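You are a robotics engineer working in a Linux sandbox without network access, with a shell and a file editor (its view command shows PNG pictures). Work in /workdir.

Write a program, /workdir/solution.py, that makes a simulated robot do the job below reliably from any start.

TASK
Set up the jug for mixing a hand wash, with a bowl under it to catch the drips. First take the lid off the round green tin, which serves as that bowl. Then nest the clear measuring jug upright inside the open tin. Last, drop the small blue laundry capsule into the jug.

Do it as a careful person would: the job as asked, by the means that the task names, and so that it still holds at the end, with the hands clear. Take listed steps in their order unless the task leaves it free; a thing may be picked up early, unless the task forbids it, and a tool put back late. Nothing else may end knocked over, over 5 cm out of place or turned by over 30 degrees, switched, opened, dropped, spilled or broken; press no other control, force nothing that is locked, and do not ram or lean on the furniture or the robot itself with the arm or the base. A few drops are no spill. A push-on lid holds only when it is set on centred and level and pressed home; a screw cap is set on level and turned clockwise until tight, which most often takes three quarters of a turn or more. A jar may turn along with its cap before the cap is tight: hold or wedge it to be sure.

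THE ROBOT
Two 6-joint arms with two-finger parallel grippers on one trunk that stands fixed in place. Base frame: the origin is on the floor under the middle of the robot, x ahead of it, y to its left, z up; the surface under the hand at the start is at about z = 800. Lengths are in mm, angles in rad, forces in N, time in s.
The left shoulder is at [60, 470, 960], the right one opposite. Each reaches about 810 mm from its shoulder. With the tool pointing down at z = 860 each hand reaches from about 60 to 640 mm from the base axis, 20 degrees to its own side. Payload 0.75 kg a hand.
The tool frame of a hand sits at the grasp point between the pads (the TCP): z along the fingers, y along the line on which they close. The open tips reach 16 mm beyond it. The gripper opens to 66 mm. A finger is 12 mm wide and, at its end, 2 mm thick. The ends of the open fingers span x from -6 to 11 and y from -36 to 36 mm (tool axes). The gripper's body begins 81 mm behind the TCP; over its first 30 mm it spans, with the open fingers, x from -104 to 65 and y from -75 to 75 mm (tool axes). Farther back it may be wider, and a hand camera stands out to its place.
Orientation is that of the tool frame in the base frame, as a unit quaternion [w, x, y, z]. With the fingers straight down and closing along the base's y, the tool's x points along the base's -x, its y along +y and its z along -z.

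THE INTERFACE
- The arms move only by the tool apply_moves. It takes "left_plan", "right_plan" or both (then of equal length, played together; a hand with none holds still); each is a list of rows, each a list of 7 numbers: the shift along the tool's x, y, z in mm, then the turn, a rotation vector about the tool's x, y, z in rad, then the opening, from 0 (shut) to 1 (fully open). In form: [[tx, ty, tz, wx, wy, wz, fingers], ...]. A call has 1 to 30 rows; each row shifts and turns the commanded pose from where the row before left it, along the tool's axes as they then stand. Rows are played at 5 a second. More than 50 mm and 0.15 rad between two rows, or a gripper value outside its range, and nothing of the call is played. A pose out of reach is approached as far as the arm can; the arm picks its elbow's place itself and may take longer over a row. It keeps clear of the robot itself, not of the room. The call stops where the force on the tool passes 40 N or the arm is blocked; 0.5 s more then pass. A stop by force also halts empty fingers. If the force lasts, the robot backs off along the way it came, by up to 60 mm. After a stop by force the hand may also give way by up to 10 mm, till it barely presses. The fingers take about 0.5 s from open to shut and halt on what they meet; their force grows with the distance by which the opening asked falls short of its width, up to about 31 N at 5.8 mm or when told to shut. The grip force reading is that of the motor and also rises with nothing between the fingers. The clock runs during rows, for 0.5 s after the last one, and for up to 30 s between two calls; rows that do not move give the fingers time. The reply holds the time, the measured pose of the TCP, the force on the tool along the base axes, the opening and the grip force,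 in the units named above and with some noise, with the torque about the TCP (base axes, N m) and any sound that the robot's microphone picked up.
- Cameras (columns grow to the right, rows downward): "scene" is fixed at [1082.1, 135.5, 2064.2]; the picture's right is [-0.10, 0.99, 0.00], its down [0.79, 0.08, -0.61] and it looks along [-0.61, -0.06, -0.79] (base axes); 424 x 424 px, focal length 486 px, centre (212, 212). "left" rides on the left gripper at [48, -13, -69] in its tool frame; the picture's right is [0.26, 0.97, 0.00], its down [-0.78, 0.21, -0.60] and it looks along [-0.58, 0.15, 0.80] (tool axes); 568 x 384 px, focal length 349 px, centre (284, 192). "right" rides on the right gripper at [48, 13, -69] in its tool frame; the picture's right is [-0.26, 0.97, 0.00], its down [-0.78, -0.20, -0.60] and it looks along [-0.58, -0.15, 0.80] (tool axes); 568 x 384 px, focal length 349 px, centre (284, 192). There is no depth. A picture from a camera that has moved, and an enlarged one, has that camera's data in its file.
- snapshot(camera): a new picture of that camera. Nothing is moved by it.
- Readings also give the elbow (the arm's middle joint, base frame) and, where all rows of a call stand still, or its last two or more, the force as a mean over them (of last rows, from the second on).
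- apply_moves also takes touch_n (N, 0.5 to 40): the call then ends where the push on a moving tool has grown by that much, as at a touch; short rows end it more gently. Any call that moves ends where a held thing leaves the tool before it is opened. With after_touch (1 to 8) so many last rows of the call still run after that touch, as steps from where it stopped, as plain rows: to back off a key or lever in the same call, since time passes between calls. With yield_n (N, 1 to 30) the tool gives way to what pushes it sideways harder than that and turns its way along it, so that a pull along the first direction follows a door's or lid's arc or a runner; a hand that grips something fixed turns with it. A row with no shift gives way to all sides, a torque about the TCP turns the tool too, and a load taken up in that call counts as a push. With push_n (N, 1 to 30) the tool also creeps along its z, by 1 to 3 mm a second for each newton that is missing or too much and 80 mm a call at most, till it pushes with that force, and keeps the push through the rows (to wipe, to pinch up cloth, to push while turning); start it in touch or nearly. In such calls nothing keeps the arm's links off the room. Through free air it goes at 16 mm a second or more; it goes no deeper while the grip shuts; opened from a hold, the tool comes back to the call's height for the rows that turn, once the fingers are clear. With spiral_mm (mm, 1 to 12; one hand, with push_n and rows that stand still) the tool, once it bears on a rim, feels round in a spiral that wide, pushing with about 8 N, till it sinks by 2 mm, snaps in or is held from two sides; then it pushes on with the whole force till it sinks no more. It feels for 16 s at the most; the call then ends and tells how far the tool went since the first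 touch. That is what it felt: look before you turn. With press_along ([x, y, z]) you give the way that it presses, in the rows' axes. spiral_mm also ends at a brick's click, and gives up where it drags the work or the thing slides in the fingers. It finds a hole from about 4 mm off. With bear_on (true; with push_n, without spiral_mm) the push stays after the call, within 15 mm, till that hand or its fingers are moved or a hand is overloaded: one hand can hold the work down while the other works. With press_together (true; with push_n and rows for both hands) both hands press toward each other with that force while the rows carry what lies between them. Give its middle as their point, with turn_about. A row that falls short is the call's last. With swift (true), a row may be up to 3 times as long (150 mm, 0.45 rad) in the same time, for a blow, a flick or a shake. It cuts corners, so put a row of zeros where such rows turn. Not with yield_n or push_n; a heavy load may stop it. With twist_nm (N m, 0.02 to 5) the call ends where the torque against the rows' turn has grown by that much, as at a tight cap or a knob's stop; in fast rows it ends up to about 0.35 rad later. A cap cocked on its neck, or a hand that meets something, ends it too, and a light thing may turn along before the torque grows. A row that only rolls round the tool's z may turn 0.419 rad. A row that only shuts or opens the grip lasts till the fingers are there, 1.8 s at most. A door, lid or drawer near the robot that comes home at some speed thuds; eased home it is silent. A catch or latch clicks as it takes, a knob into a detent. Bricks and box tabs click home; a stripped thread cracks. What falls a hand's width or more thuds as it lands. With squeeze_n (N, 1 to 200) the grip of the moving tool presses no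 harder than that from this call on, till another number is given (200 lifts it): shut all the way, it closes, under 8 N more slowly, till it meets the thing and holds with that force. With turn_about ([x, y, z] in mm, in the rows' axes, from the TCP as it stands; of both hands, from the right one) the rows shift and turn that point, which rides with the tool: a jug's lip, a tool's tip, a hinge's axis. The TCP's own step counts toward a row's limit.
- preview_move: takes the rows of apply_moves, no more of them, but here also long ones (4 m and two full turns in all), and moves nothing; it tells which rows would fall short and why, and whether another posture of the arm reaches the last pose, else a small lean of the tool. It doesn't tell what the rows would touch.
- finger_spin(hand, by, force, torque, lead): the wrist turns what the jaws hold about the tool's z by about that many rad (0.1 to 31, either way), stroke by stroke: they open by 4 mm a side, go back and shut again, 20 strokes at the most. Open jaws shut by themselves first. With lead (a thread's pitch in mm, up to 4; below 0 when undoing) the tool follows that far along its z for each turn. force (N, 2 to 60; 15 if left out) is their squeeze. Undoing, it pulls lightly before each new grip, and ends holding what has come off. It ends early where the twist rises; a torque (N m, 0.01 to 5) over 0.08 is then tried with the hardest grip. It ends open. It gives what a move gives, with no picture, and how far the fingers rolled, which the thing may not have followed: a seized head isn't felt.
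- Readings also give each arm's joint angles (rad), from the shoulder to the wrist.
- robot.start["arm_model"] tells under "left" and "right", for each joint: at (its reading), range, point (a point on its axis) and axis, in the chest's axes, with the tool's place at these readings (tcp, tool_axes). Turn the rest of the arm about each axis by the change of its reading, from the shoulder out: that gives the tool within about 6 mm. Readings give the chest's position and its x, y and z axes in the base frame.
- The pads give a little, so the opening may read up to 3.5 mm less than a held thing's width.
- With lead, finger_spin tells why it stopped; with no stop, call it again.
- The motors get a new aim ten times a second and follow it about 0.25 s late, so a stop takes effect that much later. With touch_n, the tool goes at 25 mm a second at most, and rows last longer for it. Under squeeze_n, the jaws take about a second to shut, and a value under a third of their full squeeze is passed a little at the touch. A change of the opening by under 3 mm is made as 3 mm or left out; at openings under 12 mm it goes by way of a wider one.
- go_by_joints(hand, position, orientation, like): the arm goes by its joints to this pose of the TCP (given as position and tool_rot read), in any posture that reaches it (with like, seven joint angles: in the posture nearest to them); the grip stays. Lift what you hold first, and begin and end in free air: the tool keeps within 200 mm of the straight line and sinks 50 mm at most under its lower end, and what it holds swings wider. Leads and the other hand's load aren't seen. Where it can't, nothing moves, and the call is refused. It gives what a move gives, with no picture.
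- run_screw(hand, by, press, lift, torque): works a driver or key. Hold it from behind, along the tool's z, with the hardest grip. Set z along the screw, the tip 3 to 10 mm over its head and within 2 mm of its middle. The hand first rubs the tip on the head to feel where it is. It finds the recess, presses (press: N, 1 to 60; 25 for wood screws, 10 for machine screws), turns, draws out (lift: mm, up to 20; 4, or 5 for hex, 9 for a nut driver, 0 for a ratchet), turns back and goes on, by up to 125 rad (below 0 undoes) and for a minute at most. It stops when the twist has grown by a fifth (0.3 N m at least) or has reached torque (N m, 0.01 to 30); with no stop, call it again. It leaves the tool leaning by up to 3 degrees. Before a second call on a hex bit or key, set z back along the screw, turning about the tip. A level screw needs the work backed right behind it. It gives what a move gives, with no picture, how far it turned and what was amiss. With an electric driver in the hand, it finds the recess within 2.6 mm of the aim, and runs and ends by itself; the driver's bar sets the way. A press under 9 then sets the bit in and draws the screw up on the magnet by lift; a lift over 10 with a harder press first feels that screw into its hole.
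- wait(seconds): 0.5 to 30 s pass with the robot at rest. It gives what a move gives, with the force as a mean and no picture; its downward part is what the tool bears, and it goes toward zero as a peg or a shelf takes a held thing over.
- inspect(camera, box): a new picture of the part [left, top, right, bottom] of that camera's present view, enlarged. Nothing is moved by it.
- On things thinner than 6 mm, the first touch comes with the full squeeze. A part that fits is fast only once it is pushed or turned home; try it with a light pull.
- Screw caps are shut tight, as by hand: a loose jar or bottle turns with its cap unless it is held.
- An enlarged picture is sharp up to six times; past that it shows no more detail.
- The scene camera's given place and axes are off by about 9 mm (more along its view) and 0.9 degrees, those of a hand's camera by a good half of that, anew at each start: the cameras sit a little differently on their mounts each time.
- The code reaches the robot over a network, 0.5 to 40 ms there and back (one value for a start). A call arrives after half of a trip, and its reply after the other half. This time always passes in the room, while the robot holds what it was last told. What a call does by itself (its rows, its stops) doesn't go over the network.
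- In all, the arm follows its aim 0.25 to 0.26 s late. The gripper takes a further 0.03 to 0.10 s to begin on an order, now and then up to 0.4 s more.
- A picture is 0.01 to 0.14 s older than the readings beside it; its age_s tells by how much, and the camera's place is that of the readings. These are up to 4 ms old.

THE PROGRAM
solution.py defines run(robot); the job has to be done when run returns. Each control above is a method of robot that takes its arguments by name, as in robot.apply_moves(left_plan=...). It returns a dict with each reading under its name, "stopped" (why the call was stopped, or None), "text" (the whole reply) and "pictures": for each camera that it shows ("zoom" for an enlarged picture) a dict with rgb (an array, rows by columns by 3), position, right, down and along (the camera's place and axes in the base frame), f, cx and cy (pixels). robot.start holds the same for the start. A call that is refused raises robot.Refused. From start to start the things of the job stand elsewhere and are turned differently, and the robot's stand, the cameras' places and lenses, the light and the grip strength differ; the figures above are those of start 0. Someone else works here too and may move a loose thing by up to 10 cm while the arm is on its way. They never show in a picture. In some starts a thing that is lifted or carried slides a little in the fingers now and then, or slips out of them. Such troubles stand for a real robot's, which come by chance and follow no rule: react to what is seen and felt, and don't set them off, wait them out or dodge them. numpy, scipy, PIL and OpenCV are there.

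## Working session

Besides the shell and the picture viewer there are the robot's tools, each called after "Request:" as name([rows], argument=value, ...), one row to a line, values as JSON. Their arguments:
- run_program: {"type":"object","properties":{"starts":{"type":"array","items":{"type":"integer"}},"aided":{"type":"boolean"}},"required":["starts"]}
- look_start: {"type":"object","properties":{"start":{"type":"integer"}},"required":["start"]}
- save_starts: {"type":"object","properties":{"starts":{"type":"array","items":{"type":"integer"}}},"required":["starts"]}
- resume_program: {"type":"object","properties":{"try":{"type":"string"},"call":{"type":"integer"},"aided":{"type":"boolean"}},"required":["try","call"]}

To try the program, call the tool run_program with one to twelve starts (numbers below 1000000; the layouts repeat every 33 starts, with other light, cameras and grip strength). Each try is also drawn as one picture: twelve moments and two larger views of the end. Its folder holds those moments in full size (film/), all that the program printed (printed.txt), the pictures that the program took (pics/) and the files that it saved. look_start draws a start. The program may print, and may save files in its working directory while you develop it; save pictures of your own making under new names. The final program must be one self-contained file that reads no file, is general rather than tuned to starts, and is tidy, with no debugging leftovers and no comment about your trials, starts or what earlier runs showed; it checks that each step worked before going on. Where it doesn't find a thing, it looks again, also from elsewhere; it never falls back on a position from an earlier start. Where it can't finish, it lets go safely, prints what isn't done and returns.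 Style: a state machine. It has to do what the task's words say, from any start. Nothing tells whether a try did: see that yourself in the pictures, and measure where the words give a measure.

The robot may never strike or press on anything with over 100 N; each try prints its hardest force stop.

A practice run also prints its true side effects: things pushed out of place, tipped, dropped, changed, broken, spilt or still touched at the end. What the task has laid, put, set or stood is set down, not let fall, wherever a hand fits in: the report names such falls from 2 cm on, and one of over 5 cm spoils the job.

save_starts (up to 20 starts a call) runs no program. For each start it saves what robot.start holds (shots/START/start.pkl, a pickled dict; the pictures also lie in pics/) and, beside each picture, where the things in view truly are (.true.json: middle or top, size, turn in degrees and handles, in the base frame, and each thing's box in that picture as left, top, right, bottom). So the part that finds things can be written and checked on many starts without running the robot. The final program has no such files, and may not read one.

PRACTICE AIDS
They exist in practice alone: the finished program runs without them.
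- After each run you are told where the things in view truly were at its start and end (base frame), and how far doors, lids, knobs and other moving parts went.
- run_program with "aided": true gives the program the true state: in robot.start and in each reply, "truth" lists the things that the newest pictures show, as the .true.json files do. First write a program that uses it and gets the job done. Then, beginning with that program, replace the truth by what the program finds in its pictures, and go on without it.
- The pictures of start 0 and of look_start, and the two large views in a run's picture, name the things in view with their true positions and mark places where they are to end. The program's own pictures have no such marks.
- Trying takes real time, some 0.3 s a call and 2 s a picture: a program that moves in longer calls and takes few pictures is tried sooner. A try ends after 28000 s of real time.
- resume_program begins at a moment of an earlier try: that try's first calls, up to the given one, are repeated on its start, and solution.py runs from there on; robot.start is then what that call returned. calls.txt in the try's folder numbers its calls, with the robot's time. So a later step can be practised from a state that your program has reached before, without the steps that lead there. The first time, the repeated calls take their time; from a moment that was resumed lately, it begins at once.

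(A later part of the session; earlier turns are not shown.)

```bash
cd /workdir && cat src/70_errand.py src/80_job.py dev/t_debug.py dev/dbg.py dev/env.py dev/wrap.py
```

```text
# ---------------------------------------------------------------- handling

class Errand:
    """One thing's way from where it lies to where it is let go."""

    def __init__(self, bench, plan):
        self.bench, self.plan = bench, plan
        self.hand, self.grip, self.kind = plan.hand, plan.grip, plan.thing.kind
        self.grasp = plan.grasp
        self.holding = False

    def watch(self, name, radius):
        """Measure a thing anew from the hand; gives its pose and the tool's."""
        thing, view = self.bench.things[name], self.hand.look()
        sighting = track(view, thing, radius)
        if sighting is None:
            raise Setback(f"the {name} is no longer where it was")
        if thing.kind is not CAPSULE:
            self.hand.level_by(view, sighting)
        self.bench.things[name] = Thing(thing.kind, sighting.pose)
        return sighting.pose, self.hand.tool_in(view)

    def steer(self, name, relative, heights, tolerance):
        """Come down in stages to a pose relative to a thing, looking after every move."""
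        pose, tool = self.watch(name, 28.0)
        for height in heights:
            for attempt in range(6):
                self.hand.move((pose @ relative).shifted(height * UP), 10.0)
                pose, tool = self.watch(name, 12.0)
                miss = (pose @ relative).position + height * UP - tool.position
                miss = miss @ about(2, bearing(tool.axes[:, 1]) + np.pi / 2)
                if (abs(miss) < np.array(tolerance) * (1 + height / 25 + attempt / 6)).all():
                    break
            else:
                raise Setback(f"the hand does not settle over the {name}")
        return pose.inverse() @ tool

    def pick_up(self):
        hand, grip = self.hand, self.grip
        self.bench.go(hand, (self.plan.thing.pose @ self.grasp).shifted(HOVER * UP), SMALL_THINGS)
        hand.grip(grip.open_gap)
        self.steer(self.kind.name, self.grasp, (38.0, 8.0, 0.0), grip.tolerance)
        self.origin = self.bench.things[self.kind.name].pose
        hand.grip(0.0, 6, squeeze_n=grip.squeeze)
        self.holding = True
        self.check_hold()
        hand.move(hand.tool.shifted(18 * UP), 5.0)
        self.check_hold()

    def check_hold(self):
        least, most = self.grip.held_gaps
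        self.holding = self.holding and least < self.hand.gap < most
        if not self.holding:
            raise Setback(f"the {self.kind.name} is not in the fingers")

    def watch_load(self):
        """Measure how the thing sits in the fingers now."""
        self.check_hold()
        view = self.hand.look()
        tool = self.hand.tool_in(view)
        sighting = track_held(view, LID if self.kind is SEATED_LID else self.kind, tool, self.grasp)
        if sighting:
            self.grasp = sighting.pose.inverse() @ tool
        return view

    def bring(self, pose, step=14.0):
        """Move the held thing to a pose, setting it upright as far as the reach allows."""
        planned = (pose @ self.plan.grasp).axes
        righting = turn_vector(swing(planned @ self.grasp.axes[2], UP))
        for share in (1.0, 0.5, 0.0):
            tool = Pose(pose.position, turn(share * righting) @ planned @ self.grasp.axes.T) @ self.grasp
            if self.hand.reaches(self.hand.solve(tool), 0.95):
                break
        self.hand.move(tool, step)
        self.check_hold()

    def carry(self):
        self.watch_load()
        self.bring(carried(Pose(self.origin.position, about(2, self.origin.yaw))))
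        self.bring(carried(self.plan.goal), 20.0)

    def set_down(self, pose):
        """Lower the thing until it stands, let go and rise."""
        hand = self.hand
        self.watch_load()
        self.bring(pose.shifted(9 * UP), 8.0)
        pressed = 0.0
        for _ in range(10):
            height = hand.reading.position[2]
            hand.push(-3 * UP)
            pressed = max(pressed + 3 - (height - hand.reading.position[2]), 0)
            if pressed > 4:
                break
        hand.push(0.7 * pressed * UP)
        self.bench.things[self.kind.name] = Thing(self.kind, pose)
        self.let_go()

    def let_go(self):
        self.hand.grip(max(self.grip.open_gap - 10, self.hand.gap + 12), 4, squeeze_n=200)
        self.holding = False
        self.hand.follow(ascent(self.hand, self.hand.tool, self.hand.tool.position[2] + HOVER, 10.0))
        self.hand.grip(FULL_GAP)

    def put_aside(self):
        self.pick_up()
        self.carry()
        self.set_down(self.plan.goal)

    def nest(self):
        self.pick_up()
        self.carry()
        for height in (CARRY_HEIGHT, 45.0):
            for attempt in range(6):
                view = self.watch_load()
                sighting = track(view, self.bench.things["tin"], 28.0)
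                if sighting is None:
                    raise Setback("the tin is not under the jug")
                self.bench.things["tin"] = Thing(TIN, sighting.pose)
                goal = Pose(flat(sighting.pose.position) + (TABLE + TIN_FLOOR) * UP, self.plan.goal.axes)
                jug = self.hand.tool_in(view) @ self.grasp.inverse()
                if norm(flat(jug.position - goal.position)) < 5 + attempt:
                    break
                self.bring(goal.shifted((height - TIN_FLOOR) * UP), 8.0)
            else:
                raise Setback("the jug does not settle over the tin")
            if height == CARRY_HEIGHT:
                self.bring(goal.shifted((45.0 - TIN_FLOOR) * UP), 8.0)
        self.set_down(goal)

    def drop(self):
        self.pick_up()
        hand, tool = self.hand, self.plan.goal @ self.plan.grasp
        relative = self.bench.things["jug"].pose.inverse() @ tool
        cylinders = np.vstack([self.bench.cylinders(but="capsule"), SMALL_THINGS])
        hand.follow(route(hand, hand.tool, tool.shifted(HOVER * UP), cylinders,
                          loaded_spheres(CAPSULE, self.grasp), 25.0)[0])
        self.check_hold()
        self.steer("jug", relative, (35.0, 0.0), (4.0, 4.0, 5.0))
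        self.bench.things["capsule"] = Thing(CAPSULE, self.bench.things["jug"].pose)
        self.let_go()

    def break_off(self):
        """Put a held thing back, and take the open hand away."""
        least, most = self.grip.held_gaps
        if self.holding and least < self.hand.gap < most:
            back = Pose(self.origin.position, about(2, self.origin.yaw))
            riding = loaded_spheres(self.kind, self.grasp)
            self.hand.follow(route(self.hand, self.hand.tool, (back @ self.grasp).shifted(25 * UP),
                                   self.bench.cylinders(but=self.kind.name), riding, 20.0)[0])
            self.set_down(back)
        else:
            self.let_go()


# ---------------------------------------------------------------- the job

class State(Enum):
    PREPARE = auto()
    SURVEY = auto()
    OPEN_TIN = auto()
    NEST_JUG = auto()
    PASS_JUG = auto()
    FREE_CAPSULE = auto()
    DROP_CAPSULE = auto()
    RECOVER = auto()
    WITHDRAW = auto()
    END = auto()


STEPS = {State.OPEN_TIN: "take the lid off the tin",
         State.NEST_JUG: "nest the jug in the tin",
         State.DROP_CAPSULE: "drop the capsule into the jug"}
SLACKS = (0.0, 0.5, 0.9)
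MOST_SURVEYS = 16
MOST_SETBACKS = 14


class Job:
    """The state machine: each state's method returns the next state."""

    def __init__(self, robot):
        self.robot = robot
        self.bench = Bench(Link(robot))
        self.errand = None
        self.undone = list(STEPS)
        self.surveys = self.setbacks = 0
        self.capsule_freed = False

    def run(self):
        state = State.PREPARE
        while state is not State.END:
            try:
                state = getattr(self, state.name.lower())()
            except (Setback, self.robot.Refused) as trouble:
                print(f"{state.name}: {trouble}")
                self.setbacks += 1
                state = State.RECOVER if self.setbacks < MOST_SETBACKS + 4 else State.END
        for step in self.undone:
            print(f"Not done: {STEPS[step]}.")

    def prepare(self):
        """Calibrate each hand's camera on its fingers, with something light behind them."""
        for hand in self.bench.hands:
            self.bench.park(hand)
        for hand in self.bench.hands:
            hand.grip(FULL_GAP)
            for yaw, lean in ((0.0, 0.9), (0.0, 1.2), (0.7, 0.9), (-0.7, 0.9), (0.0, 0.3)):
                self.bench.fly(hand, rest_pose(hand, yaw, lean))
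                if hand.calibrate():
                    break
        return State.SURVEY

    def survey(self):
        """Find all things, and choose the first step that is not done."""
        bench = self.bench
        bench.forget_views()
        self.surveys += 1
        lid = bench.find(SEATED_LID, LID)
        if lid.kind is SEATED_LID:
            tin = bench.things["tin"] = Thing(TIN, Pose(flat(lid.position) + TABLE * UP))
        else:
            tin = bench.find(TIN)
        jug, capsule = bench.find(JUG), bench.find(CAPSULE)
        if self.surveys == 1 or not np.isfinite(bench.front):
            bench.front = min(tin.position[0] - TIN_RADIUS, jug.position[0] - JUG_FOOT)
        done = {State.OPEN_TIN: lid.kind is LID,
                State.NEST_JUG: norm(flat(jug.position - tin.position)) < 32 and jug.pose.tilt < 0.12,
                State.DROP_CAPSULE: norm(flat(capsule.position - jug.position)) < JUG_FOOT - 5}
        self.undone = [step for step in STEPS if not done[step]]
        return self.undone[0] if self.undone and self.surveys < MOST_SURVEYS else State.WITHDRAW

    def open_tin(self):
        lid = self.bench.things["lid"]
        cylinders = np.vstack([self.bench.things[name].cylinders for name in ("jug", "capsule")])
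        for slack in SLACKS:
            plan = self.bench.plan_aside(lid, lambda spot: cheapest(
                plan_move(hand, lid, spot, cylinders, slack) for hand in self.bench.hands))
            if plan:
                return self.carry_out(plan, Errand.put_aside)
        raise Setback("there is no spot for the lid within reach")

    def nest_jug(self):
        plan = self.plan_nesting(self.bench.things["jug"], SLACKS[:2])
        if plan is None:
            return State.PASS_JUG
        if not self.capsule_freed and not self.plan_dropping(self.bench.things["capsule"], Thing(JUG, plan.goal), SLACKS[:1]):
            return State.FREE_CAPSULE
        return self.carry_out(plan, Errand.nest)

    def pass_jug(self):
        """No hand reaches both the jug and the tin: stand the jug where one does."""
        jug = self.bench.things["jug"]
        return self.relay(jug, lambda moved: self.plan_nesting(moved, SLACKS[:1]), 1.0)

    def free_capsule(self):
        """The capsule lies where it can't be fetched from: lay it where it can."""
        self.capsule_freed = True
        things = self.bench.things
        nested = things["jug"] if State.NEST_JUG not in self.undone else Thing(JUG, self.plan_nesting(things["jug"], SLACKS).goal)
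        return self.relay(things["capsule"], lambda moved: self.plan_dropping(moved, nested, SLACKS[:1]), 5.0)

    def drop_capsule(self):
        plan = self.plan_dropping(self.bench.things["capsule"], self.bench.things["jug"], SLACKS)
        return self.carry_out(plan, Errand.drop) if plan else State.FREE_CAPSULE

    def recover(self):
        if self.errand:
            self.errand.break_off()
            self.errand = None
        return State.SURVEY if self.setbacks < MOST_SETBACKS else State.WITHDRAW

    def withdraw(self):
        for hand in self.bench.hands:
            self.bench.park(hand)
        return State.END

    def carry_out(self, plan, action):
        self.errand = Errand(self.bench, plan)
        action(self.errand)
        self.errand = None
        return State.SURVEY

    def plan_nesting(self, jug, slacks):
        tin, capsule = self.bench.things["tin"], self.bench.things["capsule"]
        spot = flat(tin.position) + (TABLE + TIN_FLOOR) * UP

        def crowding(goals):
            return 4 * np.maximum(1 - norm(flat(goals.apply((HANDLE_REACH, 0, 0)) - capsule.position)) / 180, 0)

        plans = (cheapest(plan_move(hand, jug, spot, self.bench.cylinders(but="jug"), slack, crowding)
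                          for hand in self.bench.hands) for slack in slacks)
        return next(filter(None, plans), None)

    def plan_dropping(self, capsule, jug, slacks):
        cylinders = np.vstack([jug.cylinders] + [self.bench.things[name].cylinders for name in ("tin", "lid")])
        plans = (cheapest(plan_drop(hand, capsule, jug, cylinders, slack) for hand in self.bench.hands)
                 for slack in slacks)
        return next(filter(None, plans), None)

    def relay(self, thing, plan_next, fair_cost):
        """Put a thing down on a spot from which the next step has a plan."""
        cylinders = self.bench.cylinders(but=thing.kind.name)

        def planner(spot, slack, most_cost):
            plan = cheapest(plan_move(hand, thing, spot, cylinders, slack) for hand in self.bench.hands)
            following = plan and plan_next(Thing(thing.kind, plan.goal))
            return plan if following and following.cost < most_cost else None

        for slack in SLACKS:
            for most_cost in (fair_cost, np.inf):
                plan = self.bench.plan_aside(thing, lambda spot: planner(spot, slack, most_cost))
                if plan:
                    return self.carry_out(plan, Errand.put_aside)
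        raise Setback(f"the {thing.kind.name} is out of reach")


def run(robot):
    Job(robot).run()


# ---- dev instrumentation
_plain_run = run
def run(robot):
    import sys,os,time,pickle,traceback; sys.path.insert(0,'/workdir/dev'); from wrap import Logged
    np.set_printoptions(precision=1,suppress=True,linewidth=200)
    G=globals(); r=Logged(robot); os.makedirs('dbg',exist_ok=True); cnt=[0]
    NAMES={'lid':'lid','tin':'mending tin','jug':'measuring jug','capsule':'laundry capsule'}
    def truth(kind):
        t=r.truth.get(NAMES[kind.name]) or (r.truth.get('mending tin') if kind.name=='lid' else None)
        if not t or 'yaw' not in t: return None
        p=np.array([*t['centre'][:2],t['foot_top_z'][0]+(46 if t['name']!=NAMES[kind.name] else 0)])
        return p-14*heading(np.radians(t['yaw'])) if kind.name=='jug' else p
    last={}
    b0=G['best_of']
    def best(ss,kind): ss=list(ss); last['s']=ss; return b0(ss,kind)
    G['best_of']=best
    def spy(name,getkind):
        f=G[name]
        def g(view,*a,**k):
            t=time.process_time(); last['s']=[]; s=f(view,*a,**k); kind=getkind(a); x=s or max(last['s'],key=lambda s:s.merit,default=None); cnt[0]+=1
            im=(255*(view.rgb/255.)**0.75).astype(np.uint8); T=truth(kind)
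            if x:
                for c in kind.shape(x.pose.inverse().apply(view.pose.position)):
                    px=trace(view,c,x.pose.position,x.pose.axes)[1]
                    for p,w,b in zip(px,c.weight*np.ones(len(px)),view.sees(px)):
                        if w>0 and b: cv2.circle(im,(int(p[0]*8),int(p[1]*8)),12,(255,0,0) if s else (255,0,255),-1,cv2.LINE_AA,3)
            msg=f"{name} {kind.name}{int(kind.foot)} "+(f"{'ok' if s else 'NO'} {x.support:.2f}/{x.seen:.2f}" if x else 'NONE')
            cv2.putText(im,f"{cnt[0]} {msg}",(3,18),0,0.6,(255,255,0),2); cv2.imwrite(f'dbg/{cnt[0]:03d}.jpg',im[...,::-1])
            pickle.dump((r.n,name,(view.pose.position,view.pose.axes),cv2.imencode('.png',view.valid)[1],[(('T',z.kind.name,z.kind.foot,z.pose.position,z.pose.axes) if isinstance(z,Thing) else ('K',z.name,z.foot) if isinstance(z,Kind) else ('P',z.position,z.axes) if isinstance(z,Pose) else ('V',z)) for z in a],getattr(view,'n',0)),open(f'dbg/{cnt[0]:03d}.pk','wb'))
            r.say(f' #{cnt[0]}',msg,*((x.pose.position,'tilt %.1f yaw %.0f'%(np.degrees(x.pose.tilt),np.degrees(x.pose.yaw)),*(('err',x.pose.position-T) if T is not None else ())) if x else ()),'%.1fs'%(time.process_time()-t))
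            return s
        G[name]=g
    for n in ('locate','track','track_held','locate_leaning'):
        if n in G: spy(n,lambda a:getattr(a[0],'kind',a[0]))
    def after(cls,name,fn,before=None):
        f=getattr(cls,name)
        def g(self,*a,**k):
            if before: before(self,*a,**k)
            x=f(self,*a,**k)
            if fn: fn(self,x,*a,**k)
            return x
        setattr(cls,name,g)
    after(Hand,'look',lambda s,v:setattr(v,'n',r.n))
    after(Hand,'calibrate',lambda s,x:r.say('calib',s.side,x,s.mount.position-s.given_mount.position))
    after(Hand,'move',lambda s,x,p,*a:r.say('  move',s.side[0],p.position,'miss',s.tool.position-p.position,'F',s.force,'gap',s.gap,'str',int(s.stretch(s.angles))))
    after(Hand,'push',lambda s,x,d:r.say('  push',d[2].round(1),s.tool.position,'F',s.force))
    after(Hand,'grip',lambda s,x,*a,**k:r.say('  grip',a[0],s.gap,s.tool.position))
    after(Bench,'fly',lambda s,x,h,p,*a:r.say('  fly',h.side[0],p.position,'miss',h.tool.position-p.position,'q',h.angles))
    def plan(s,p,a):
        T=p.thing.pose@p.grasp; r.say('PLAN',a.__name__,p.thing.kind.name,p.hand.side,'cost %.1f lean %.2f az %.0f'%(p.cost,np.arcsin(-T.axes[2,0]),np.degrees(bearing(p.grasp.position))),'goal',p.goal.position,'q',p.hand.solve(T),'offs',np.degrees(p.hand.offsets))
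    after(Job,'carry_out',None,plan)
    def fp(s,x):
        cv2.imwrite(f'dbg/map{r.n:03d}.png',cv2.resize(np.dstack([x[0]*0,x[0]*160,x[1]*255]).astype(np.uint8)[::-1,::-1],None,fx=5,fy=5,interpolation=0))
    after(Bench,'floor_plan',fp)
    for st in State:
        if st is not State.END: after(Job,st.name.lower(),None,lambda s,n=st.name:r.say('STATE',n,'t=%.0f'%r.state['clock']))
    G['print']=lambda *a:(r.say('PRINT',*a),__import__('builtins').print(*a))
    if 'dev_hook' in G: dev_hook(r,after)
    try: _plain_run(r)
    except Exception: r.say(traceback.format_exc()); raise
    r.say('END t=%.0f'%r.state['clock'])
import sys,glob,cv2,numpy as np
sys.path.insert(0,'/workdir/dev');from data import sheet
# usage: dbg.py cols width run:ids ...   (ids like 3,5-9)
ims=[]
for a in sys.argv[3:]:
    run,ids=a.split(':');d=sorted(glob.glob('/workdir/runs/'+run))[-1]
    for t in ids.split(','):
        lo,_,hi=t.partition('-')
        for i in range(int(lo),int(hi or lo)+1):
            im=cv2.imread(f'{d}/dbg/{i:03d}.jpg')
            if im is not None: ims.append(im[...,::-1])
sheet(ims,int(sys.argv[1]),int(sys.argv[2]))
import sys,glob,pickle,json,time,os
sys.path.insert(0,'/workdir/dev')
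from data import *
for _f in sorted(glob.glob('/workdir/src/*.py')): exec(compile(open(_f).read(),_f,'exec'))
np.set_printoptions(precision=1,suppress=True,linewidth=200)
def tool_of(state,h):
    q=state[h+'_tool_rot'];return Pose(np.array(state[h+'_position']),Rotation.from_quat(q[1:]+q[:1]).as_matrix())
def true_pose(t):
    y=np.radians(t['yaw']);p=np.array([*t['centre'][:2],t['foot_top_z'][0]])
    if t['name']=='measuring jug': p=p-14*heading(y)
    return Pose(p,about(2,y))
def items(pat):
    for run in sorted(glob.glob('/workdir/runs/'+pat)):
        for e in entries(run):
            if e['name'] in('snapshot','inspect'):
                e['run']=os.path.basename(run);e['cam']=e['args']['camera'];e['pic']=list(e['reply']['pictures'].values())[0]
                e['shut']='lid' not in e['truth'] or e['truth']['lid']['foot_top_z'][0]>830 and e['truth']['lid']['foot_top_z'][0]<850
                yield e
def draw(view,shape,pose,text='',im=None,col=(255,0,0)):
    im=lab(view.rgb,text) if im is None else im
    for c in shape(pose.inverse().apply(view.pose.position)):
        _,px,n=trace(view,c,pose.position,pose.axes);w=c.weight*np.ones(len(px));s=view.sees(px)
        for p,a,b in zip(px,w,s):
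            if a>0 and abs(p).max()<3000: cv2.circle(im,(int(p[0]*8),int(p[1]*8)),10,col if b else (0,0,255),-1,cv2.LINE_AA,3)
    return im
def crop(im,view,P,mm,size=256):
    u=view.project(P);k=size/(2*mm*view.scale(P));return cv2.warpAffine(im,np.array([[k,0,size/2-k*u[0]],[0,k,size/2-k*u[1]]]),(size,size),flags=cv2.INTER_AREA)
class _R: pass
def hands_of(start):
    r=_R();r.start=start;link=Link(r);return link,{s:Hand(link,s) for s in SIDES}
def hviews(pat):
    """entries with calibrated hand views"""
    for run in sorted(glob.glob('/workdir/runs/'+pat)):
        link,H=hands_of(next(entries(run))['reply'])
        for e in items(os.path.basename(run)):
            link.readings=e['state']
            if e['cam']=='scene': e['view']=View(e['pic'])
            else:
                h=e['hand']=H[e['cam']]
                link.picture=lambda c:e['pic']
                if e['tag']=='fingers': assert h.calibrate()
                e['view']=h.look()
            e['H']=H
            yield e
def shade(im,view):
    im=im.copy();c,_=cv2.findContours(1-view.valid,cv2.RETR_LIST,cv2.CHAIN_APPROX_NONE);cv2.drawContours(im,c,-1,(0,120,255),1);return im
def shot(s):
    st=pickle.load(open(f'/workdir/shots/{s}/start.pkl','rb'));tr={}
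    for f in glob.glob(f'/workdir/shots/{s}/pics/*.true.json'):
        t=json.load(open(f));tr.update({t['name']:t for t in (t if isinstance(t,list) else t['things'])})
    return st,{n:true_pose(t) for n,t in tr.items() if 'yaw' in t}
def show(p):
    if not p: return '      ---      '
    T=p.thing.pose@p.grasp;q=p.hand.solve(T)
    return f"{p.hand.side[0]} c{p.cost:4.1f} l{np.arcsin(-T.axes[2,0]):5.2f} az{np.degrees(bearing(p.grasp.position)):4.0f} q5 {q[5]:4.1f}"
"""dev only: logs every call of the robot"""
import pickle,builtins,traceback,time,cv2,numpy as np
class Logged:
    def __init__(s,robot):
        s._r=robot;s.start=robot.start;s.Refused=robot.Refused;s.n=0;s.state=robot.start;s.truth={}
        s.f=open('log.pk','wb');s.out=open('out.txt','w');s._put('start',{},robot.start)
    def _put(s,name,k,r):
        if 'left_position' in r: s.state=r
        for t in r.get('truth',[]): s.truth[t['name']]=t
        r=dict(r);r['pictures']={c:dict(p,rgb=cv2.imencode('.png',p['rgb'])[1]) for c,p in r.get('pictures',{}).items()}
        pickle.dump(dict(n=s.n,name=name,args=k,reply=r,tag=getattr(s,'_tag',''),truth=dict(s.truth),state={a:b for a,b in s.state.items() if a not in('pictures','truth','text')}),s.f);s.f.flush()
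    def __getattr__(s,name):
        if name.startswith('_'): raise AttributeError(name)
        def f(**k):
            r=getattr(s._r,name)(**k);s.n+=1;s._put(name,k,r)
            import re
            x=[l for l in r['text'].split('\n') if not re.match(r'(left_|right_|clock|chest|taken|\d\.\d+ times|(left|right) joints allow|stops so far)',l)]
            if x: s.say('  !!',[l[:130] for l in x])
            return r
        return f
    def say(s,*a): builtins.print(s.n,*a,file=s.out,flush=True)
```

```bash
cd /workdir && cat runs/010_start0/out.txt | cut -c1-170 | head -220
```

```text
0 STATE PREPARE t=0
1   fly r [ 280.1 -499.9 1150.1] miss [-1.1  0.1 -0.6] q [-0.1 -0.2  1.5  0.   1.9 -0.1]
2   grip 66.0 65.9 [ 300.2  469.8 1158.2]
3   fly l [ 436.5  500.1 1225.8] miss [ 1.2 -0.3 -4.1] q [ 0.1 -0.2  1.5 -0.1  1.   0.2]
4 calib left True [-4.6  2.6 11.4]
5   grip 66.0 65.9 [ 278.7 -501.2 1150.5]
6   fly r [ 436.6 -499.9 1225.7] miss [-0.8  4.7 -0.2] q [-0.1 -0.2  1.5  0.1  1.  -0.2]
7 calib right True [ 1.1 -6.2 -4.8]
7 STATE SURVEY t=9
8   fly l [ 280.1  500.1 1150.2] miss [0.1 1.7 2.1] q [ 0.1 -0.2  1.5  0.   1.9  0.1]
9   fly r [ 280.1 -499.9 1150.1] miss [ 1.6  1.1 -0.6] q [-0.1 -0.2  1.5 -0.   1.9 -0.1]
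11   fly r [ 356.9 -338.  1046. ] miss [-0.7  2.9 -2.7] q [ 0.4  0.4  1.3  0.1  1.9 -0.1]
12  #1 locate lid46 ok 0.90/0.88 [ 379.8 -350.3  844.7] tilt 3.0 yaw 0 err [ 9.8 -6.3 -1.3] 0.5s
12  #2 locate lid0 NONE 0.5s
13   fly r [ 321.6 -137.3 1046.1] miss [ 1.2  0.6 -1.6] q [0.8 0.7 0.8 0.2 2.  0.3]
14  #3 locate jug0 ok 0.97/0.90 [ 330.4 -131.3  795.1] tilt 0.6 yaw 136 err [ 3.5  3.6 -4.9] 1.0s
15   fly r [ 493.5  -93.7 1046.6] miss [ 0.4 -1.  -2.2] q [0.6 0.7 0.8 0.3 1.2 2.1]
16  #4 locate capsule0 ok 0.93/1.00 [483.2 -94.7 803.2] tilt 0.1 yaw 51 err [-1.8  3.3  3.2] 0.4s
16 STATE OPEN_TIN t=27
17   fly r [ 367.4 -546.2 1046.6] miss [ 1.2  0.2 -5.1] q [-0.5 -0.2  1.9  0.4  1.1  1.9]
18 PLAN put_aside lid right cost 0.0 lean -0.15 az 53 goal [ 370. -540.  800.] q [ 0.5  0.4  1.8 -0.1  1.1 -0.4] offs [ 2.4  1.1 -0.9]
20   fly r [ 376.  -340.8  939. ] miss [-0.6 -0.5  0.1] q [ 0.5  0.3  1.7 -0.1  1.3 -0.4]
21   grip 56.0 56.0 [ 375.9 -341.2  939.1]
22  #5 track lid46 ok 0.86/0.55 [ 374.2 -341.6  846.8] tilt 0.3 yaw 1 err [4.2 2.4 0.8] 0.5s
23   move r [ 375.9 -339.1  920.1] miss [-1.   0.1 -0.2] F [2.7 0.5 6.8] gap 56.0 str 394
24  #6 track lid46 ok 0.85/0.54 [ 374.1 -341.7  846.8] tilt 0.1 yaw 1 err [4.1 2.3 0.8] 0.4s
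25   move r [ 376.  -338.9  890.1] miss [-0.4  0.4  1. ] F [3.1 1.  6.8] gap 56.0 str 385
26  #7 track lid46 ok 0.84/0.51 [ 373.7 -341.3  847. ] tilt 0.2 yaw 1 err [3.7 2.7 1. ] 0.4s
27   move r [ 375.6 -338.6  882.3] miss [-0.3 -0.1  0.8] F [2.9 0.6 7.4] gap 56.0 str 381
28  #8 track lid46 ok 0.82/0.46 [ 373.7 -341.2  847.3] tilt 0.1 yaw 1 err [3.7 2.8 1.3] 0.4s
29   grip 0.0 19.8 [ 375.1 -338.8  882.5]
30   !! ['heard: pop']
30   move r [ 375.1 -338.8  900.5] miss [-1.4 -0.4 -1.5] F [ -0.2  -1.2 -12.3] gap 19.8 str 385
31  #9 track_held lid0 ok 0.80/0.30 [ 372.9 -342.2  863.6] tilt 0.2 yaw 1 err [3.9 2.8 1.6] 0.6s
32   move r [ 376.  -337.6  913.5] miss [-1.7 -0.7 -2.2] F [ -0.2  -1.2 -11.1] gap 19.8 str 391
33   move r [ 372.4 -536.4  913.5] miss [-1.1  2.6 -0.9] F [-13.1   2.9  -0.4] gap 19.8 str 358
34  #10 track_held lid0 ok 0.84/0.30 [ 371.  -536.7  877.3] tilt 0.4 yaw 1 err [3.  0.3 3.3] 0.6s
35   move r [ 372.5 -536.4  844.5] miss [-2.5 -0.7 -1.6] F [2.5 0.  6.8] gap 19.8 str 336
36   push -3.0 [ 369.7 -537.   839.5] F [ 3.4 -0.5  6.8]
37   push -3.0 [ 370.2 -537.3  837.5] F [3.2 0.3 8.2]
38   push -3.0 [ 370.4 -537.5  837. ] F [ 3.3  2.3 16.7]
39   push -3.0 [ 371.7 -538.1  836.6] F [-0.1  3.  23.4]
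40   push 4.3 [ 371.7 -538.1  836.6] F [-3.3  2.7 15.5]
41   grip 46.0 45.8 [ 371.1 -538.5  835.6]
43   grip 66.0 65.9 [ 370.9 -538.3  895.3]
43 STATE SURVEY t=65
44   fly r [ 370.  -533.3 1046.6] miss [-0.3 -0.7  0.6] q [ 0.   0.3  1.4 -0.4  1.8 -1. ]
45  #11 locate lid46 NONE 0.6s
45  #12 locate lid0 ok 0.92/1.00 [ 367.7 -539.4  803.4] tilt 1.1 yaw 0 err [2.7 1.6 3.4] 0.6s
46   fly r [ 370.5 -338.1 1046.6] miss [-1.2 -0.5 -0.1] q [ 0.6  0.3  1.3 -0.4  1.9 -1. ]
47  #13 locate tin0 ok 0.78/0.95 [ 373.  -339.6  797. ] tilt 0.3 yaw -0 err [ 3.   5.4 -3. ] 1.3s
48   fly r [ 307.  -146.9 1045.3] miss [ 0.7 -1.4 -0.3] q [ 1.1  0.5  1.1 -0.5  1.8 -1. ]
49  #14 locate jug0 ok 0.96/0.89 [ 327.4 -126.2  800.6] tilt 0.4 yaw 136 err [0.5 8.7 0.6] 1.1s
50   fly r [ 477.5  -98.2 1046.6] miss [ 1.6 -4.4 -0.4] q [ 0.9  0.7  0.7 -0.5  1.4 -2.2]
51  #15 locate capsule0 ok 0.93/1.00 [482.2 -88.6 807. ] tilt 0.0 yaw 51 err [-2.8  9.4  7. ] 0.5s
51 STATE NEST_JUG t=79
51 PLAN nest jug right cost 0.0 lean -0.20 az 91 goal [ 373.4 -339.5  804. ] q [ 1.1  0.3  1.7 -0.3  1.1 -1.3] offs [ 2.5  1.2 -0.3]
52   fly r [ 288.3 -167.5  993.3] miss [ 0.2 -0.7  1.4] q [ 1.1  0.2  1.6 -0.3  1.3 -1.3]
53   grip 44.0 43.8 [ 287.4 -168.2  994.8]
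54  #16 track jug0 ok 0.86/0.69 [ 327.5 -126.7  801.8] tilt 0.3 yaw 136 err [0.6 8.2 1.8] 0.5s
55   move r [ 288.9 -169.1  972.4] miss [-0.3 -0.8 -0.1] F [-0.4  2.6  7.4] gap 43.8 str 416
56  #17 track jug0 ok 0.80/0.61 [ 327.9 -126.   801.2] tilt 0.1 yaw 136 err [1.  8.9 1.2] 0.5s
57   move r [ 288.7 -168.8  941.6] miss [ 0.5 -1.3 -0.4] F [1.3 2.8 6.6] gap 43.8 str 403
58  #18 track jug0 ok 0.76/0.47 [ 327.5 -127.5  803.1] tilt 0.7 yaw 138 err [0.6 7.4 3.1] 0.4s
59   move r [ 290.7 -170.7  936.1] miss [-1.  -0.4 -0.1] F [-0.1  2.3  7.4] gap 43.8 str 401
60  #19 track jug0 ok 0.67/0.51 [ 327.6 -127.7  803.2] tilt 0.6 yaw 165 err [0.7 7.2 3.2] 0.4s
61   move r [ 315.1 -183.6  936. ] miss [-1.9 -0.6 -2.3] F [ 9.6 14.6  0.2] gap 43.8 str 388
62  #20 track jug0 ok 0.74/0.44 [ 327.3 -127.9  802.4] tilt 0.5 yaw 148 err [0.4 7.  2.4] 0.4s
63   move r [ 297.4 -176.9  935.2] miss [ 0.7 -1.8 -0.6] F [ -6.  -12.   -2.9] gap 43.8 str 391
64  #21 track jug0 ok 0.74/0.45 [ 327.1 -124.5  801. ] tilt 0.5 yaw 144 err [ 0.2 10.4  1. ] 0.5s
65   grip 0.0 3.5 [ 298.2 -178.2  935. ]
66   move r [ 298.2 -178.2  953. ] miss [-2.5 -2.9 -3.8] F [  0.9  -1.1 -11.8] gap 3.5 str 397
67  #22 track_held jug0 ok 0.79/0.27 [ 322.2 -134.9  819.2] tilt 2.5 yaw 148 err [-1.7  4.  10.2] 1.0s
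68   move r [ 294.7 -170.7 1005.9] miss [-1.7 -3.2 -3.8] F [  1.4  -0.5 -11.4] gap 3.5 str 427
69   move r [ 338.2 -383.3 1005.9] miss [-2.4  0.6 -2.6] F [13.4  6.4  3.3] gap 3.5 str 343
70  #23 track_held jug0 ok 0.80/0.29 [ 372.2 -333.4  872.2] tilt 0.7 yaw 139 err [2.  4.  5.2] 0.8s
70  #24 track tin0 ok 0.76/0.47 [ 372.6 -339.6  799.5] tilt 0.6 yaw -0 err [ 2.6  5.4 -0.5] 1.0s
71   move r [ 337.5 -384.2 1009.8] miss [ 0.3 -0.9  0.2] F [-5.1 -3.5 -9.9] gap 3.5 str 348
72  #25 track_held jug0 ok 0.78/0.30 [ 374.3 -337.5  878. ] tilt 0.3 yaw 138 err [2.1 3.9 4. ] 1.0s
72  #26 track tin0 ok 0.73/0.50 [ 372.6 -339.1  799.5] tilt 0.4 yaw -0 err [ 2.6  5.9 -0.5] 0.9s
73   move r [ 337.5 -384.1  977.3] miss [1.7 0.6 1.6] F [0.8 1.4 5.2] gap 3.5 str 328
74  #27 track_held jug0 ok 0.68/0.30 [ 376.2 -336.7  846.5] tilt 0.7 yaw 138 err [3.  3.6 4.5] 1.0s
74  #28 track tin0 ok 0.75/0.45 [ 372.6 -338.7  799.8] tilt 0.5 yaw -0 err [ 2.6  6.3 -0.2] 1.0s
75  #29 track_held jug0 ok 0.71/0.28 [ 375.4 -336.7  845.8] tilt 0.5 yaw 136 err [2.1 3.6 4.8] 1.0s
76   move r [ 337.6 -383.6  944.9] miss [ 0.2 -0.7 -0.7] F [-0.3  1.4  6.8] gap 3.5 str 306
77   push -3.0 [ 337.6 -384.7  941.1] F [-0.3  1.7  6.6]
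78   push -3.0 [ 338.  -384.6  939.8] F [ 1.   0.7 11.5]
79   push -3.0 [ 339.2 -384.4  939.6] F [-0.3  0.3 16.6]
80   push 3.2 [ 339.2 -384.5  939.6] F [-4.9 -2.4  6.4]
81   grip 34.0 34.6 [ 338.9 -383.7  939.7]
83   grip 66.0 65.9 [ 339.  -382.7 1000.1]
83 STATE SURVEY t=124
84   fly r [ 362.4 -537.5 1046.6] miss [-0.9 -1.1 -1.6] q [ 0.1 -0.1  1.9 -0.6  1.3 -1.9]
85  #30 locate lid46 NONE 0.6s
85  #31 locate lid0 ok 0.93/0.99 [ 369.3 -536.8  806.6] tilt 0.6 yaw 0 err [4.3 4.2 6.6] 0.6s
86   fly r [ 366.  -340.2 1046.6] miss [-0.9 -1.2  2.8] q [ 0.7 -0.   1.8 -0.6  1.3 -2. ]
87  #32 locate tin0 NO 0.60/0.93 [ 372.8 -336.6  799.9] tilt 0.8 yaw 0 err [ 2.8  7.4 -0.1] 1.4s
88   fly r [ 280.1 -499.9 1150.1] miss [-0.4  0.4  1.6] q [-0.1 -0.2  1.5 -0.   1.9 -0.1]
90   fly r [ 362.9 -332.2 1046. ] miss [-0.3  0.1 -1.6] q [ 0.4  0.4  1.2  0.1  1.9 -0.1]
91  #33 locate tin0 ok 0.67/0.90 [ 375.4 -343.8  793.8] tilt 0.8 yaw 0 err [ 5.4  0.2 -6.2] 1.4s
92   fly r [ 353.4 -342.6 1046. ] miss [ 1.5 -0.3  0.8] q [ 0.4  0.3  1.3  0.1  1.9 -0.1]
93  #34 locate jug0 ok 0.67/0.87 [ 377.7 -342.6  806.9] tilt 1.3 yaw 126 err [ 4.5 -1.2  2.9] 1.3s
94   fly r [ 487.7  -92.5 1046.6] miss [ 3.6 -2.6 -2.5] q [0.6 0.8 0.6 0.4 1.5 1.8]
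95  #35 locate capsule0 ok 0.93/1.00 [481.6 -95.6 801.5] tilt 0.0 yaw 50 err [-3.4  2.4  1.5] 0.5s
95 STATE DROP_CAPSULE t=148
95 PLAN drop capsule right cost 1.8 lean 0.15 az 0 goal [ 372.7 -343.1  916.3] q [ 0.7  1.   1.  -0.   1.  -0.1] offs [ 2.4  1.4 -0.3]
96   fly r [482.3 -94.8 880.8] miss [-0.7  0.1  0.8] q [ 0.7  0.9  0.9 -0.   1.2 -0.1]
97   grip 60.0 60.2 [481.5 -94.6 879.6]
98  #36 track capsule0 ok 0.86/0.91 [486.3 -93.2 798. ] tilt 0.5 yaw 50 err [ 1.3  4.8 -2. ] 0.3s
99   move r [487.1 -92.5 855.2] miss [-1.3  1.  -1.1] F [0.6 2.2 5.6] gap 60.2 str 543
100  #37 track capsule0 ok 0.83/1.00 [486.3 -93.  797.5] tilt 0.5 yaw 50 err [ 1.3  5.  -2.5] 0.2s
101   move r [487.2 -92.2 824.8] miss [-0.2  0.6 -0.4] F [4.1 4.5 5.5] gap 60.2 str 540
102  #38 track capsule0 ok 0.86/1.00 [486.  -93.  798.3] tilt 0.2 yaw 50 err [ 1.   5.  -1.7] 0.2s
103   move r [486.8 -92.3 817.5] miss [ 0.2  0.1 -1.1] F [3.7 4.4 7. ] gap 60.2 str 539
104  #39 track capsule0 ok 0.82/1.00 [486.  -92.8 797.9] tilt 0.4 yaw 50 err [ 1.   5.2 -2.1] 0.3s
105   grip 0.0 32.3 [486.3 -91.5 816.2]
106   move r [486.3 -91.5 834.2] miss [ 0.4 -0.5 -4.9] F [ 2.5  3.2 -8.7] gap 30.7 str 540
109  #40 track jug0 ok 0.73/0.43 [ 376.8 -342.3  805. ] tilt 0.7 yaw 127 err [ 3.6 -0.9  1. ] 0.5s
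110   move r [ 378.4 -340.1  968.5] miss [-0.3 -0.2  0.7] F [3.1 0.8 6.8] gap 30.7 str 396
111  #41 track jug0 ok 0.77/0.42 [ 376.4 -341.4  804.6] tilt 0.5 yaw 126 err [ 3.2 -0.1  0.6] 0.4s
112   move r [ 378.4 -339.7  933.1] miss [-1.9  0.9 -0.6] F [2.3 0.3 7.2] gap 30.7 str 379
113  #42 track jug0 NO 0.51/0.34 [ 376.3 -340.8  804.6] tilt 0.3 yaw 127 err [3.1 0.6 0.6] 0.5s
113 PRINT DROP_CAPSULE: the jug is no longer where it was
113 STATE RECOVER t=178
116  #43 track_held capsule0 NO 0.60/0.69 [494.7 -85.5 818.1] tilt 27.3 yaw 51 err [ 6.7 11.5 -5.9] 0.3s
117   move r [486.6 -92.  826.2] miss [-0.3 -0.1  0.2] F [3.9 3.7 5. ] gap 30.7 str 537
118   push -3.0 [486.5 -91.8 824.7] F [-1.2  0.2  7. ]
119   push -3.0 [487.3 -91.2 824.1] F [-1.2 -0.9  9.2]
120   push -3.0 [487.4 -91.2 824. ] F [-3.8 -2.8 10.6]
121   push 4.6 [487.3 -91.2 824. ] F [-14.  -12.6   4.7]
122   grip 50.0 49.6 [487.7 -90.8 823.9]
124   grip 66.0 65.6 [488.2 -91.8 882.3]
124 STATE SURVEY t=198
125   fly r [ 375.6 -534.3 1046.6] miss [ 1.7 -0.8 -0.1] q [-0.2  0.4  1.2  0.1  2.  -0.1]
126  #44 locate lid46 NONE 0.7s
126  #45 locate lid0 ok 0.92/0.91 [ 364.7 -542.5  799.8] tilt 0.5 yaw 0 err [-0.3 -1.5 -0.2] 0.6s
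127   fly r [ 378.7 -338.5 1046.6] miss [-0.4 -1.4 -2.5] q [ 0.4  0.5  1.1  0.   2.  -0.1]
128  #46 locate tin0 ok 0.67/0.99 [ 372.  -343.2  793.2] tilt 0.2 yaw -0 err [ 2.   0.8 -6.8] 1.4s
129   fly r [ 377.5 -334.4 1046.6] miss [ 1.7 -1.6 -0.6] q [ 0.5  0.5  1.1 -0.1  2.  -0.4]
130  #47 locate jug0 ok 0.79/0.90 [ 376.2 -339.9  802.9] tilt 0.5 yaw 127 err [ 3.   1.4 -1.1] 1.1s
131   fly r [ 480.2  -96.4 1046.6] miss [-1.   2.8 -1.9] q [ 0.9  0.8  0.7 -0.5  1.5 -2.2]
132  #48 locate capsule0 ok 0.93/1.00 [483.6 -85.8 806.4] tilt 0.0 yaw 51 err [-3.4 11.2  6.4] 0.5s
132 STATE DROP_CAPSULE t=216
132 PLAN drop capsule right cost 1.9 lean 0.15 az 0 goal [ 375.5 -339.   912.4] q [ 0.7  1.   0.9 -0.   1.1 -0.1] offs [ 2.8  1.1 -0.2]
133   fly r [484.3 -85.  885.7] miss [ 0.3 -0.8  0.5] q [ 0.7  0.9  0.8 -0.   1.2 -0.1]
134   grip 60.0 59.8 [484.4 -86.5 882.8]
135  #49 track capsule0 ok 0.91/0.72 [488.2 -91.7 798.4] tilt 0.3 yaw 50 err [ 1.2  5.3 -1.6] 0.3s
136   move r [488.9 -91.  855.6] miss [-0.4 -0.2 -1.1] F [3.7 3.2 6.4] gap 59.8 str 545
137  #50 track capsule0 ok 0.83/0.97 [487.9 -92.  797.7] tilt 0.6 yaw 50 err [ 0.9  5.  -2.3] 0.2s
138   move r [488.8 -91.3 825. ] miss [-2.5 -2.9 -2.2] F [-0.2 -0.3  4.9] gap 59.8 str 542
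139  #51 track capsule0 ok 0.84/1.00 [487.8 -92.2 798.2] tilt 0.5 yaw 50 err [ 0.8  4.8 -1.8] 0.2s
140   move r [488.6 -91.5 817.4] miss [-2.4 -2.8 -0.8] F [4.6 4.  5.6] gap 59.8 str 541
141  #52 track capsule0 ok 0.83/1.00 [487.6 -92.2 797.9] tilt 1.0 yaw 50 err [ 0.6  4.8 -2.1] 0.2s
142   grip 0.0 31.4 [489.3 -96.2 816.2]
143   move r [489.3 -96.2 834.2] miss [-3.7 -0.1 -3. ] F [ 1.9  2.3 -9.8] gap 31.0 str 543
146  #53 track jug0 ok 0.73/0.44 [ 377.  -340.3  804.9] tilt 0.1 yaw 127 err [3.7 1.  0.9] 0.5s
147   move r [ 379.  -339.6  968.4] miss [ 0.8  2.1 -0.2] F [0.9 2.1 6.3] gap 31.0 str 398
148  #54 track jug0 ok 0.72/0.40 [ 376.9 -340.5  804.8] tilt 0.4 yaw 127 err [3.6 0.8 0.8] 0.4s
149   move r [ 378.3 -339.7  933.3] miss [-1.3 -1.8  0.5] F [2.4 0.  7.2] gap 31.0 str 379
150  #55 track jug0 NO 0.54/0.36 [ 376.2 -340.6  804.8] tilt 0.3 yaw 130 err [3.  0.7 0.8] 0.4s
150 PRINT DROP_CAPSULE: the jug is no longer where it was
150 STATE RECOVER t=245
153  #56 track_held capsule0 NO 0.56/0.69 [493.1 -85.7 832. ] tilt 0.9 yaw 50 err [ 0.1  7.3 -2. ] 0.4s
154   move r [488.3 -91.4 826.2] miss [-0.8 -2.6 -4. ] F [-14.9 -12.6   0.7] gap 31.0 str 540
155   push -3.0 [487.  -94.4 819.3] F [-10.3  -8.2   3.3]
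156   push -3.0 [487.2 -94.3 818.2] F [-13.6 -11.5   5.6]
157   push -3.0 [488.2 -93.7 818.3] F [-12.7 -10.2   7.9]
158   push 3.6 [488.4 -93.4 818.3] F [-4.4 -2.3  6. ]
159   grip 50.0 50.2 [489.  -94.3 817.5]
161   grip 66.0 65.9 [488.7 -96.3 876.1]
161 STATE SURVEY t=264
162   fly r [ 371.1 -540.1 1046.6] miss [ 1.9 -0.3 -1.6] q [-0.3  0.4  1.2  0.1  2.  -0.1]
163  #57 locate lid46 NONE 0.6s
163  #58 locate lid0 ok 0.92/0.97 [ 365.6 -542.   799.8] tilt 0.5 yaw 0 err [ 0.6 -1.  -0.2] 0.6s
164   fly r [ 375.7 -337.5 1046.6] miss [ 1.4 -0.  -0.7] q [ 0.4  0.5  1.1  0.   2.  -0. ]
165  #59 locate tin0 ok 0.66/0.98 [ 372.3 -342.4  793.1] tilt 0.0 yaw -0 err [ 2.3  1.6 -6.9] 1.4s
166   fly r [ 382.1 -336.6 1046.6] miss [-1.6 -2.  -0.5] q [0.3 0.4 1.2 0.2 2.  0.3]
167  #60 locate jug0 ok 0.79/0.92 [ 373.9 -341.6  800.8] tilt 0.5 yaw 127 err [ 0.7 -0.3 -3.2] 1.1s
168   fly r [ 493.1  -96.2 1046.6] miss [-2.3 -1.4 -2.5] q [0.6 0.8 0.6 0.4 1.5 1.8]
169  #61 locate capsule0 ok 0.93/1.00 [486.  -92.5 800.1] tilt 0.0 yaw 51 err [-4.   4.5  0.1] 0.5s
169 STATE DROP_CAPSULE t=281
169 PLAN drop capsule right cost 1.8 lean 0.15 az 0 goal [ 373.3 -340.6  910.4] q [ 0.7  1.   0.9 -0.   1.  -0.2] offs [ 3.   1.1 -0.3]
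170   fly r [486.7 -91.7 879.4] miss [0.  0.3 0.6] q [ 0.7  0.9  0.9 -0.   1.2 -0.1]
171   grip 60.0 60.2 [486.4 -91.3 878.1]
172  #62 track capsule0 ok 0.88/0.88 [491.2 -91.3 798. ] tilt 0.4 yaw 50 err [ 1.2  5.7 -2. ] 0.3s
173   move r [491.9 -90.6 855.2] miss [-0.9 -0.4 -2.2] F [-5.6 -3.5  4.9] gap 60.2 str 548
174  #63 track capsule0 ok 0.87/1.00 [491.  -91.7 797.6] tilt 0.3 yaw 50 err [ 1.   5.3 -2.4] 0.2s
175   move r [491.8 -90.9 824.9] miss [0.9 1.2 0.4] F [4.2 4.2 5.5] gap 60.2 str 546
176  #64 track capsule0 ok 0.87/1.00 [491.2 -91.9 798.2] tilt 0.4 yaw 50 err [ 1.2  5.1 -1.8] 0.2s
177   move r [491.9 -91.2 817.5] miss [1.  1.4 0.4] F [3.9 4.1 6.8] gap 60.2 str 545
178  #65 track capsule0 ok 0.83/1.00 [490.8 -91.9 798.2] tilt 0.8 yaw 50 err [ 0.8  5.1 -1.8] 0.3s
179   grip 0.0 32.6 [493.6 -90.2 816.1]
180   move r [493.6 -90.2 834.1] miss [ 0.1 -0.5 -3.8] F [-0.9 -2.  -9.3] gap 31.0 str 546
183  #66 track jug0 ok 0.76/0.44 [ 376.3 -340.   804.3] tilt 0.1 yaw 127 err [3.1 1.3 0.3] 0.5s
184   move r [ 378.9 -339.2  967.8] miss [-1.6  1.1  3.1] F [1.9 1.7 8.3] gap 31.0 str 400
185  #67 track jug0 ok 0.72/0.42 [ 377.6 -340.1  804.4] tilt 0.5 yaw 126 err [4.4 1.3 0.4] 0.5s
186   move r [ 378.9 -339.7  932.9] miss [1.  2.  2.6] F [1.8 1.1 7.2] gap 31.0 str 380
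187  #68 track jug0 ok 0.59/0.28 [ 374.  -340.   804.7] tilt 8.9 yaw 135 err [0.8 1.3 0.7] 0.5s
188   move r [ 356.3 -339.7  932. ] miss [-0.7  3.5  1. ] F [14.   7.  -0.9] gap 31.0 str 336
189  #69 track jug0 NO 0.28/0.34 [ 374.7 -337.9  804.6] tilt 10.4 yaw 132 err [1.1 2.1 0.6] 0.5s
189 PRINT DROP_CAPSULE: the jug is no longer where it was
189 STATE RECOVER t=311
192  #70 track_held capsule0 ok 0.63/0.69 [498.  -87.2 816.4] tilt 19.9 yaw 51 err [  8.   11.8 -11.6] 0.3s
193   move r [489.8 -91.  836.2] miss [0.9 0.  1.3] F [-23.9 -23.2  -0.5] gap 31.0 str 578
194   push -3.0 [490.5 -91.2 835.8] F [-18.6 -18.8   0.8]
195   push -3.0 [490.9 -90.7 834.2] F [-7.5 -8.   2.7]
196   push -3.0 [491.4 -90.2 831. ] F [-5.8 -6.4  3.8]
197   push -3.0 [492.4 -89.  829.9] F [3.2 1.9 5.8]
198   push 3.1 [492.3 -89.  829.7] F [-4.2 -4.7  1.1]
199   grip 50.0 49.9 [492.  -89.2 829.3]
201   grip 66.0 65.9 [488.2 -92.2 891.5]
201 STATE SURVEY t=332
202   fly r [ 371.8 -539.7 1046.6] miss [-0.6 -0.5 -1.7] q [-0.3  0.4  1.3  0.1  2.  -0.1]
203  #71 locate lid46 NONE 0.6s
203  #72 locate lid0 ok 0.92/0.99 [ 365.8 -541.3  799.6] tilt 0.2 yaw -0 err [ 0.8 -0.3 -0.4] 0.6s
204   fly r [ 375.9 -336.8 1046.6] miss [-1.3 -1.3 -1. ] q [ 0.4  0.5  1.1  0.   2.  -0. ]
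205  #73 locate tin0 ok 0.65/0.98 [ 372.3 -341.7  793.1] tilt 0.1 yaw 0 err [ 2.3  2.3 -6.9] 1.4s
206   fly r [ 377.6 -334.4 1046.6] miss [ 1.5 -0.4 -0.1] q [ 0.4  0.5  1.1  0.   2.1 -0. ]
207  #74 locate jug0 ok 0.81/0.89 [ 374.9 -338.3  801.5] tilt 0.3 yaw 129 err [ 1.3  1.7 -2.5] 1.2s
208   fly r [ 496.3  -95.9 1046.6] miss [ 3.2  0.4 -3.5] q [0.6 0.8 0.5 0.4 1.5 1.8]
```

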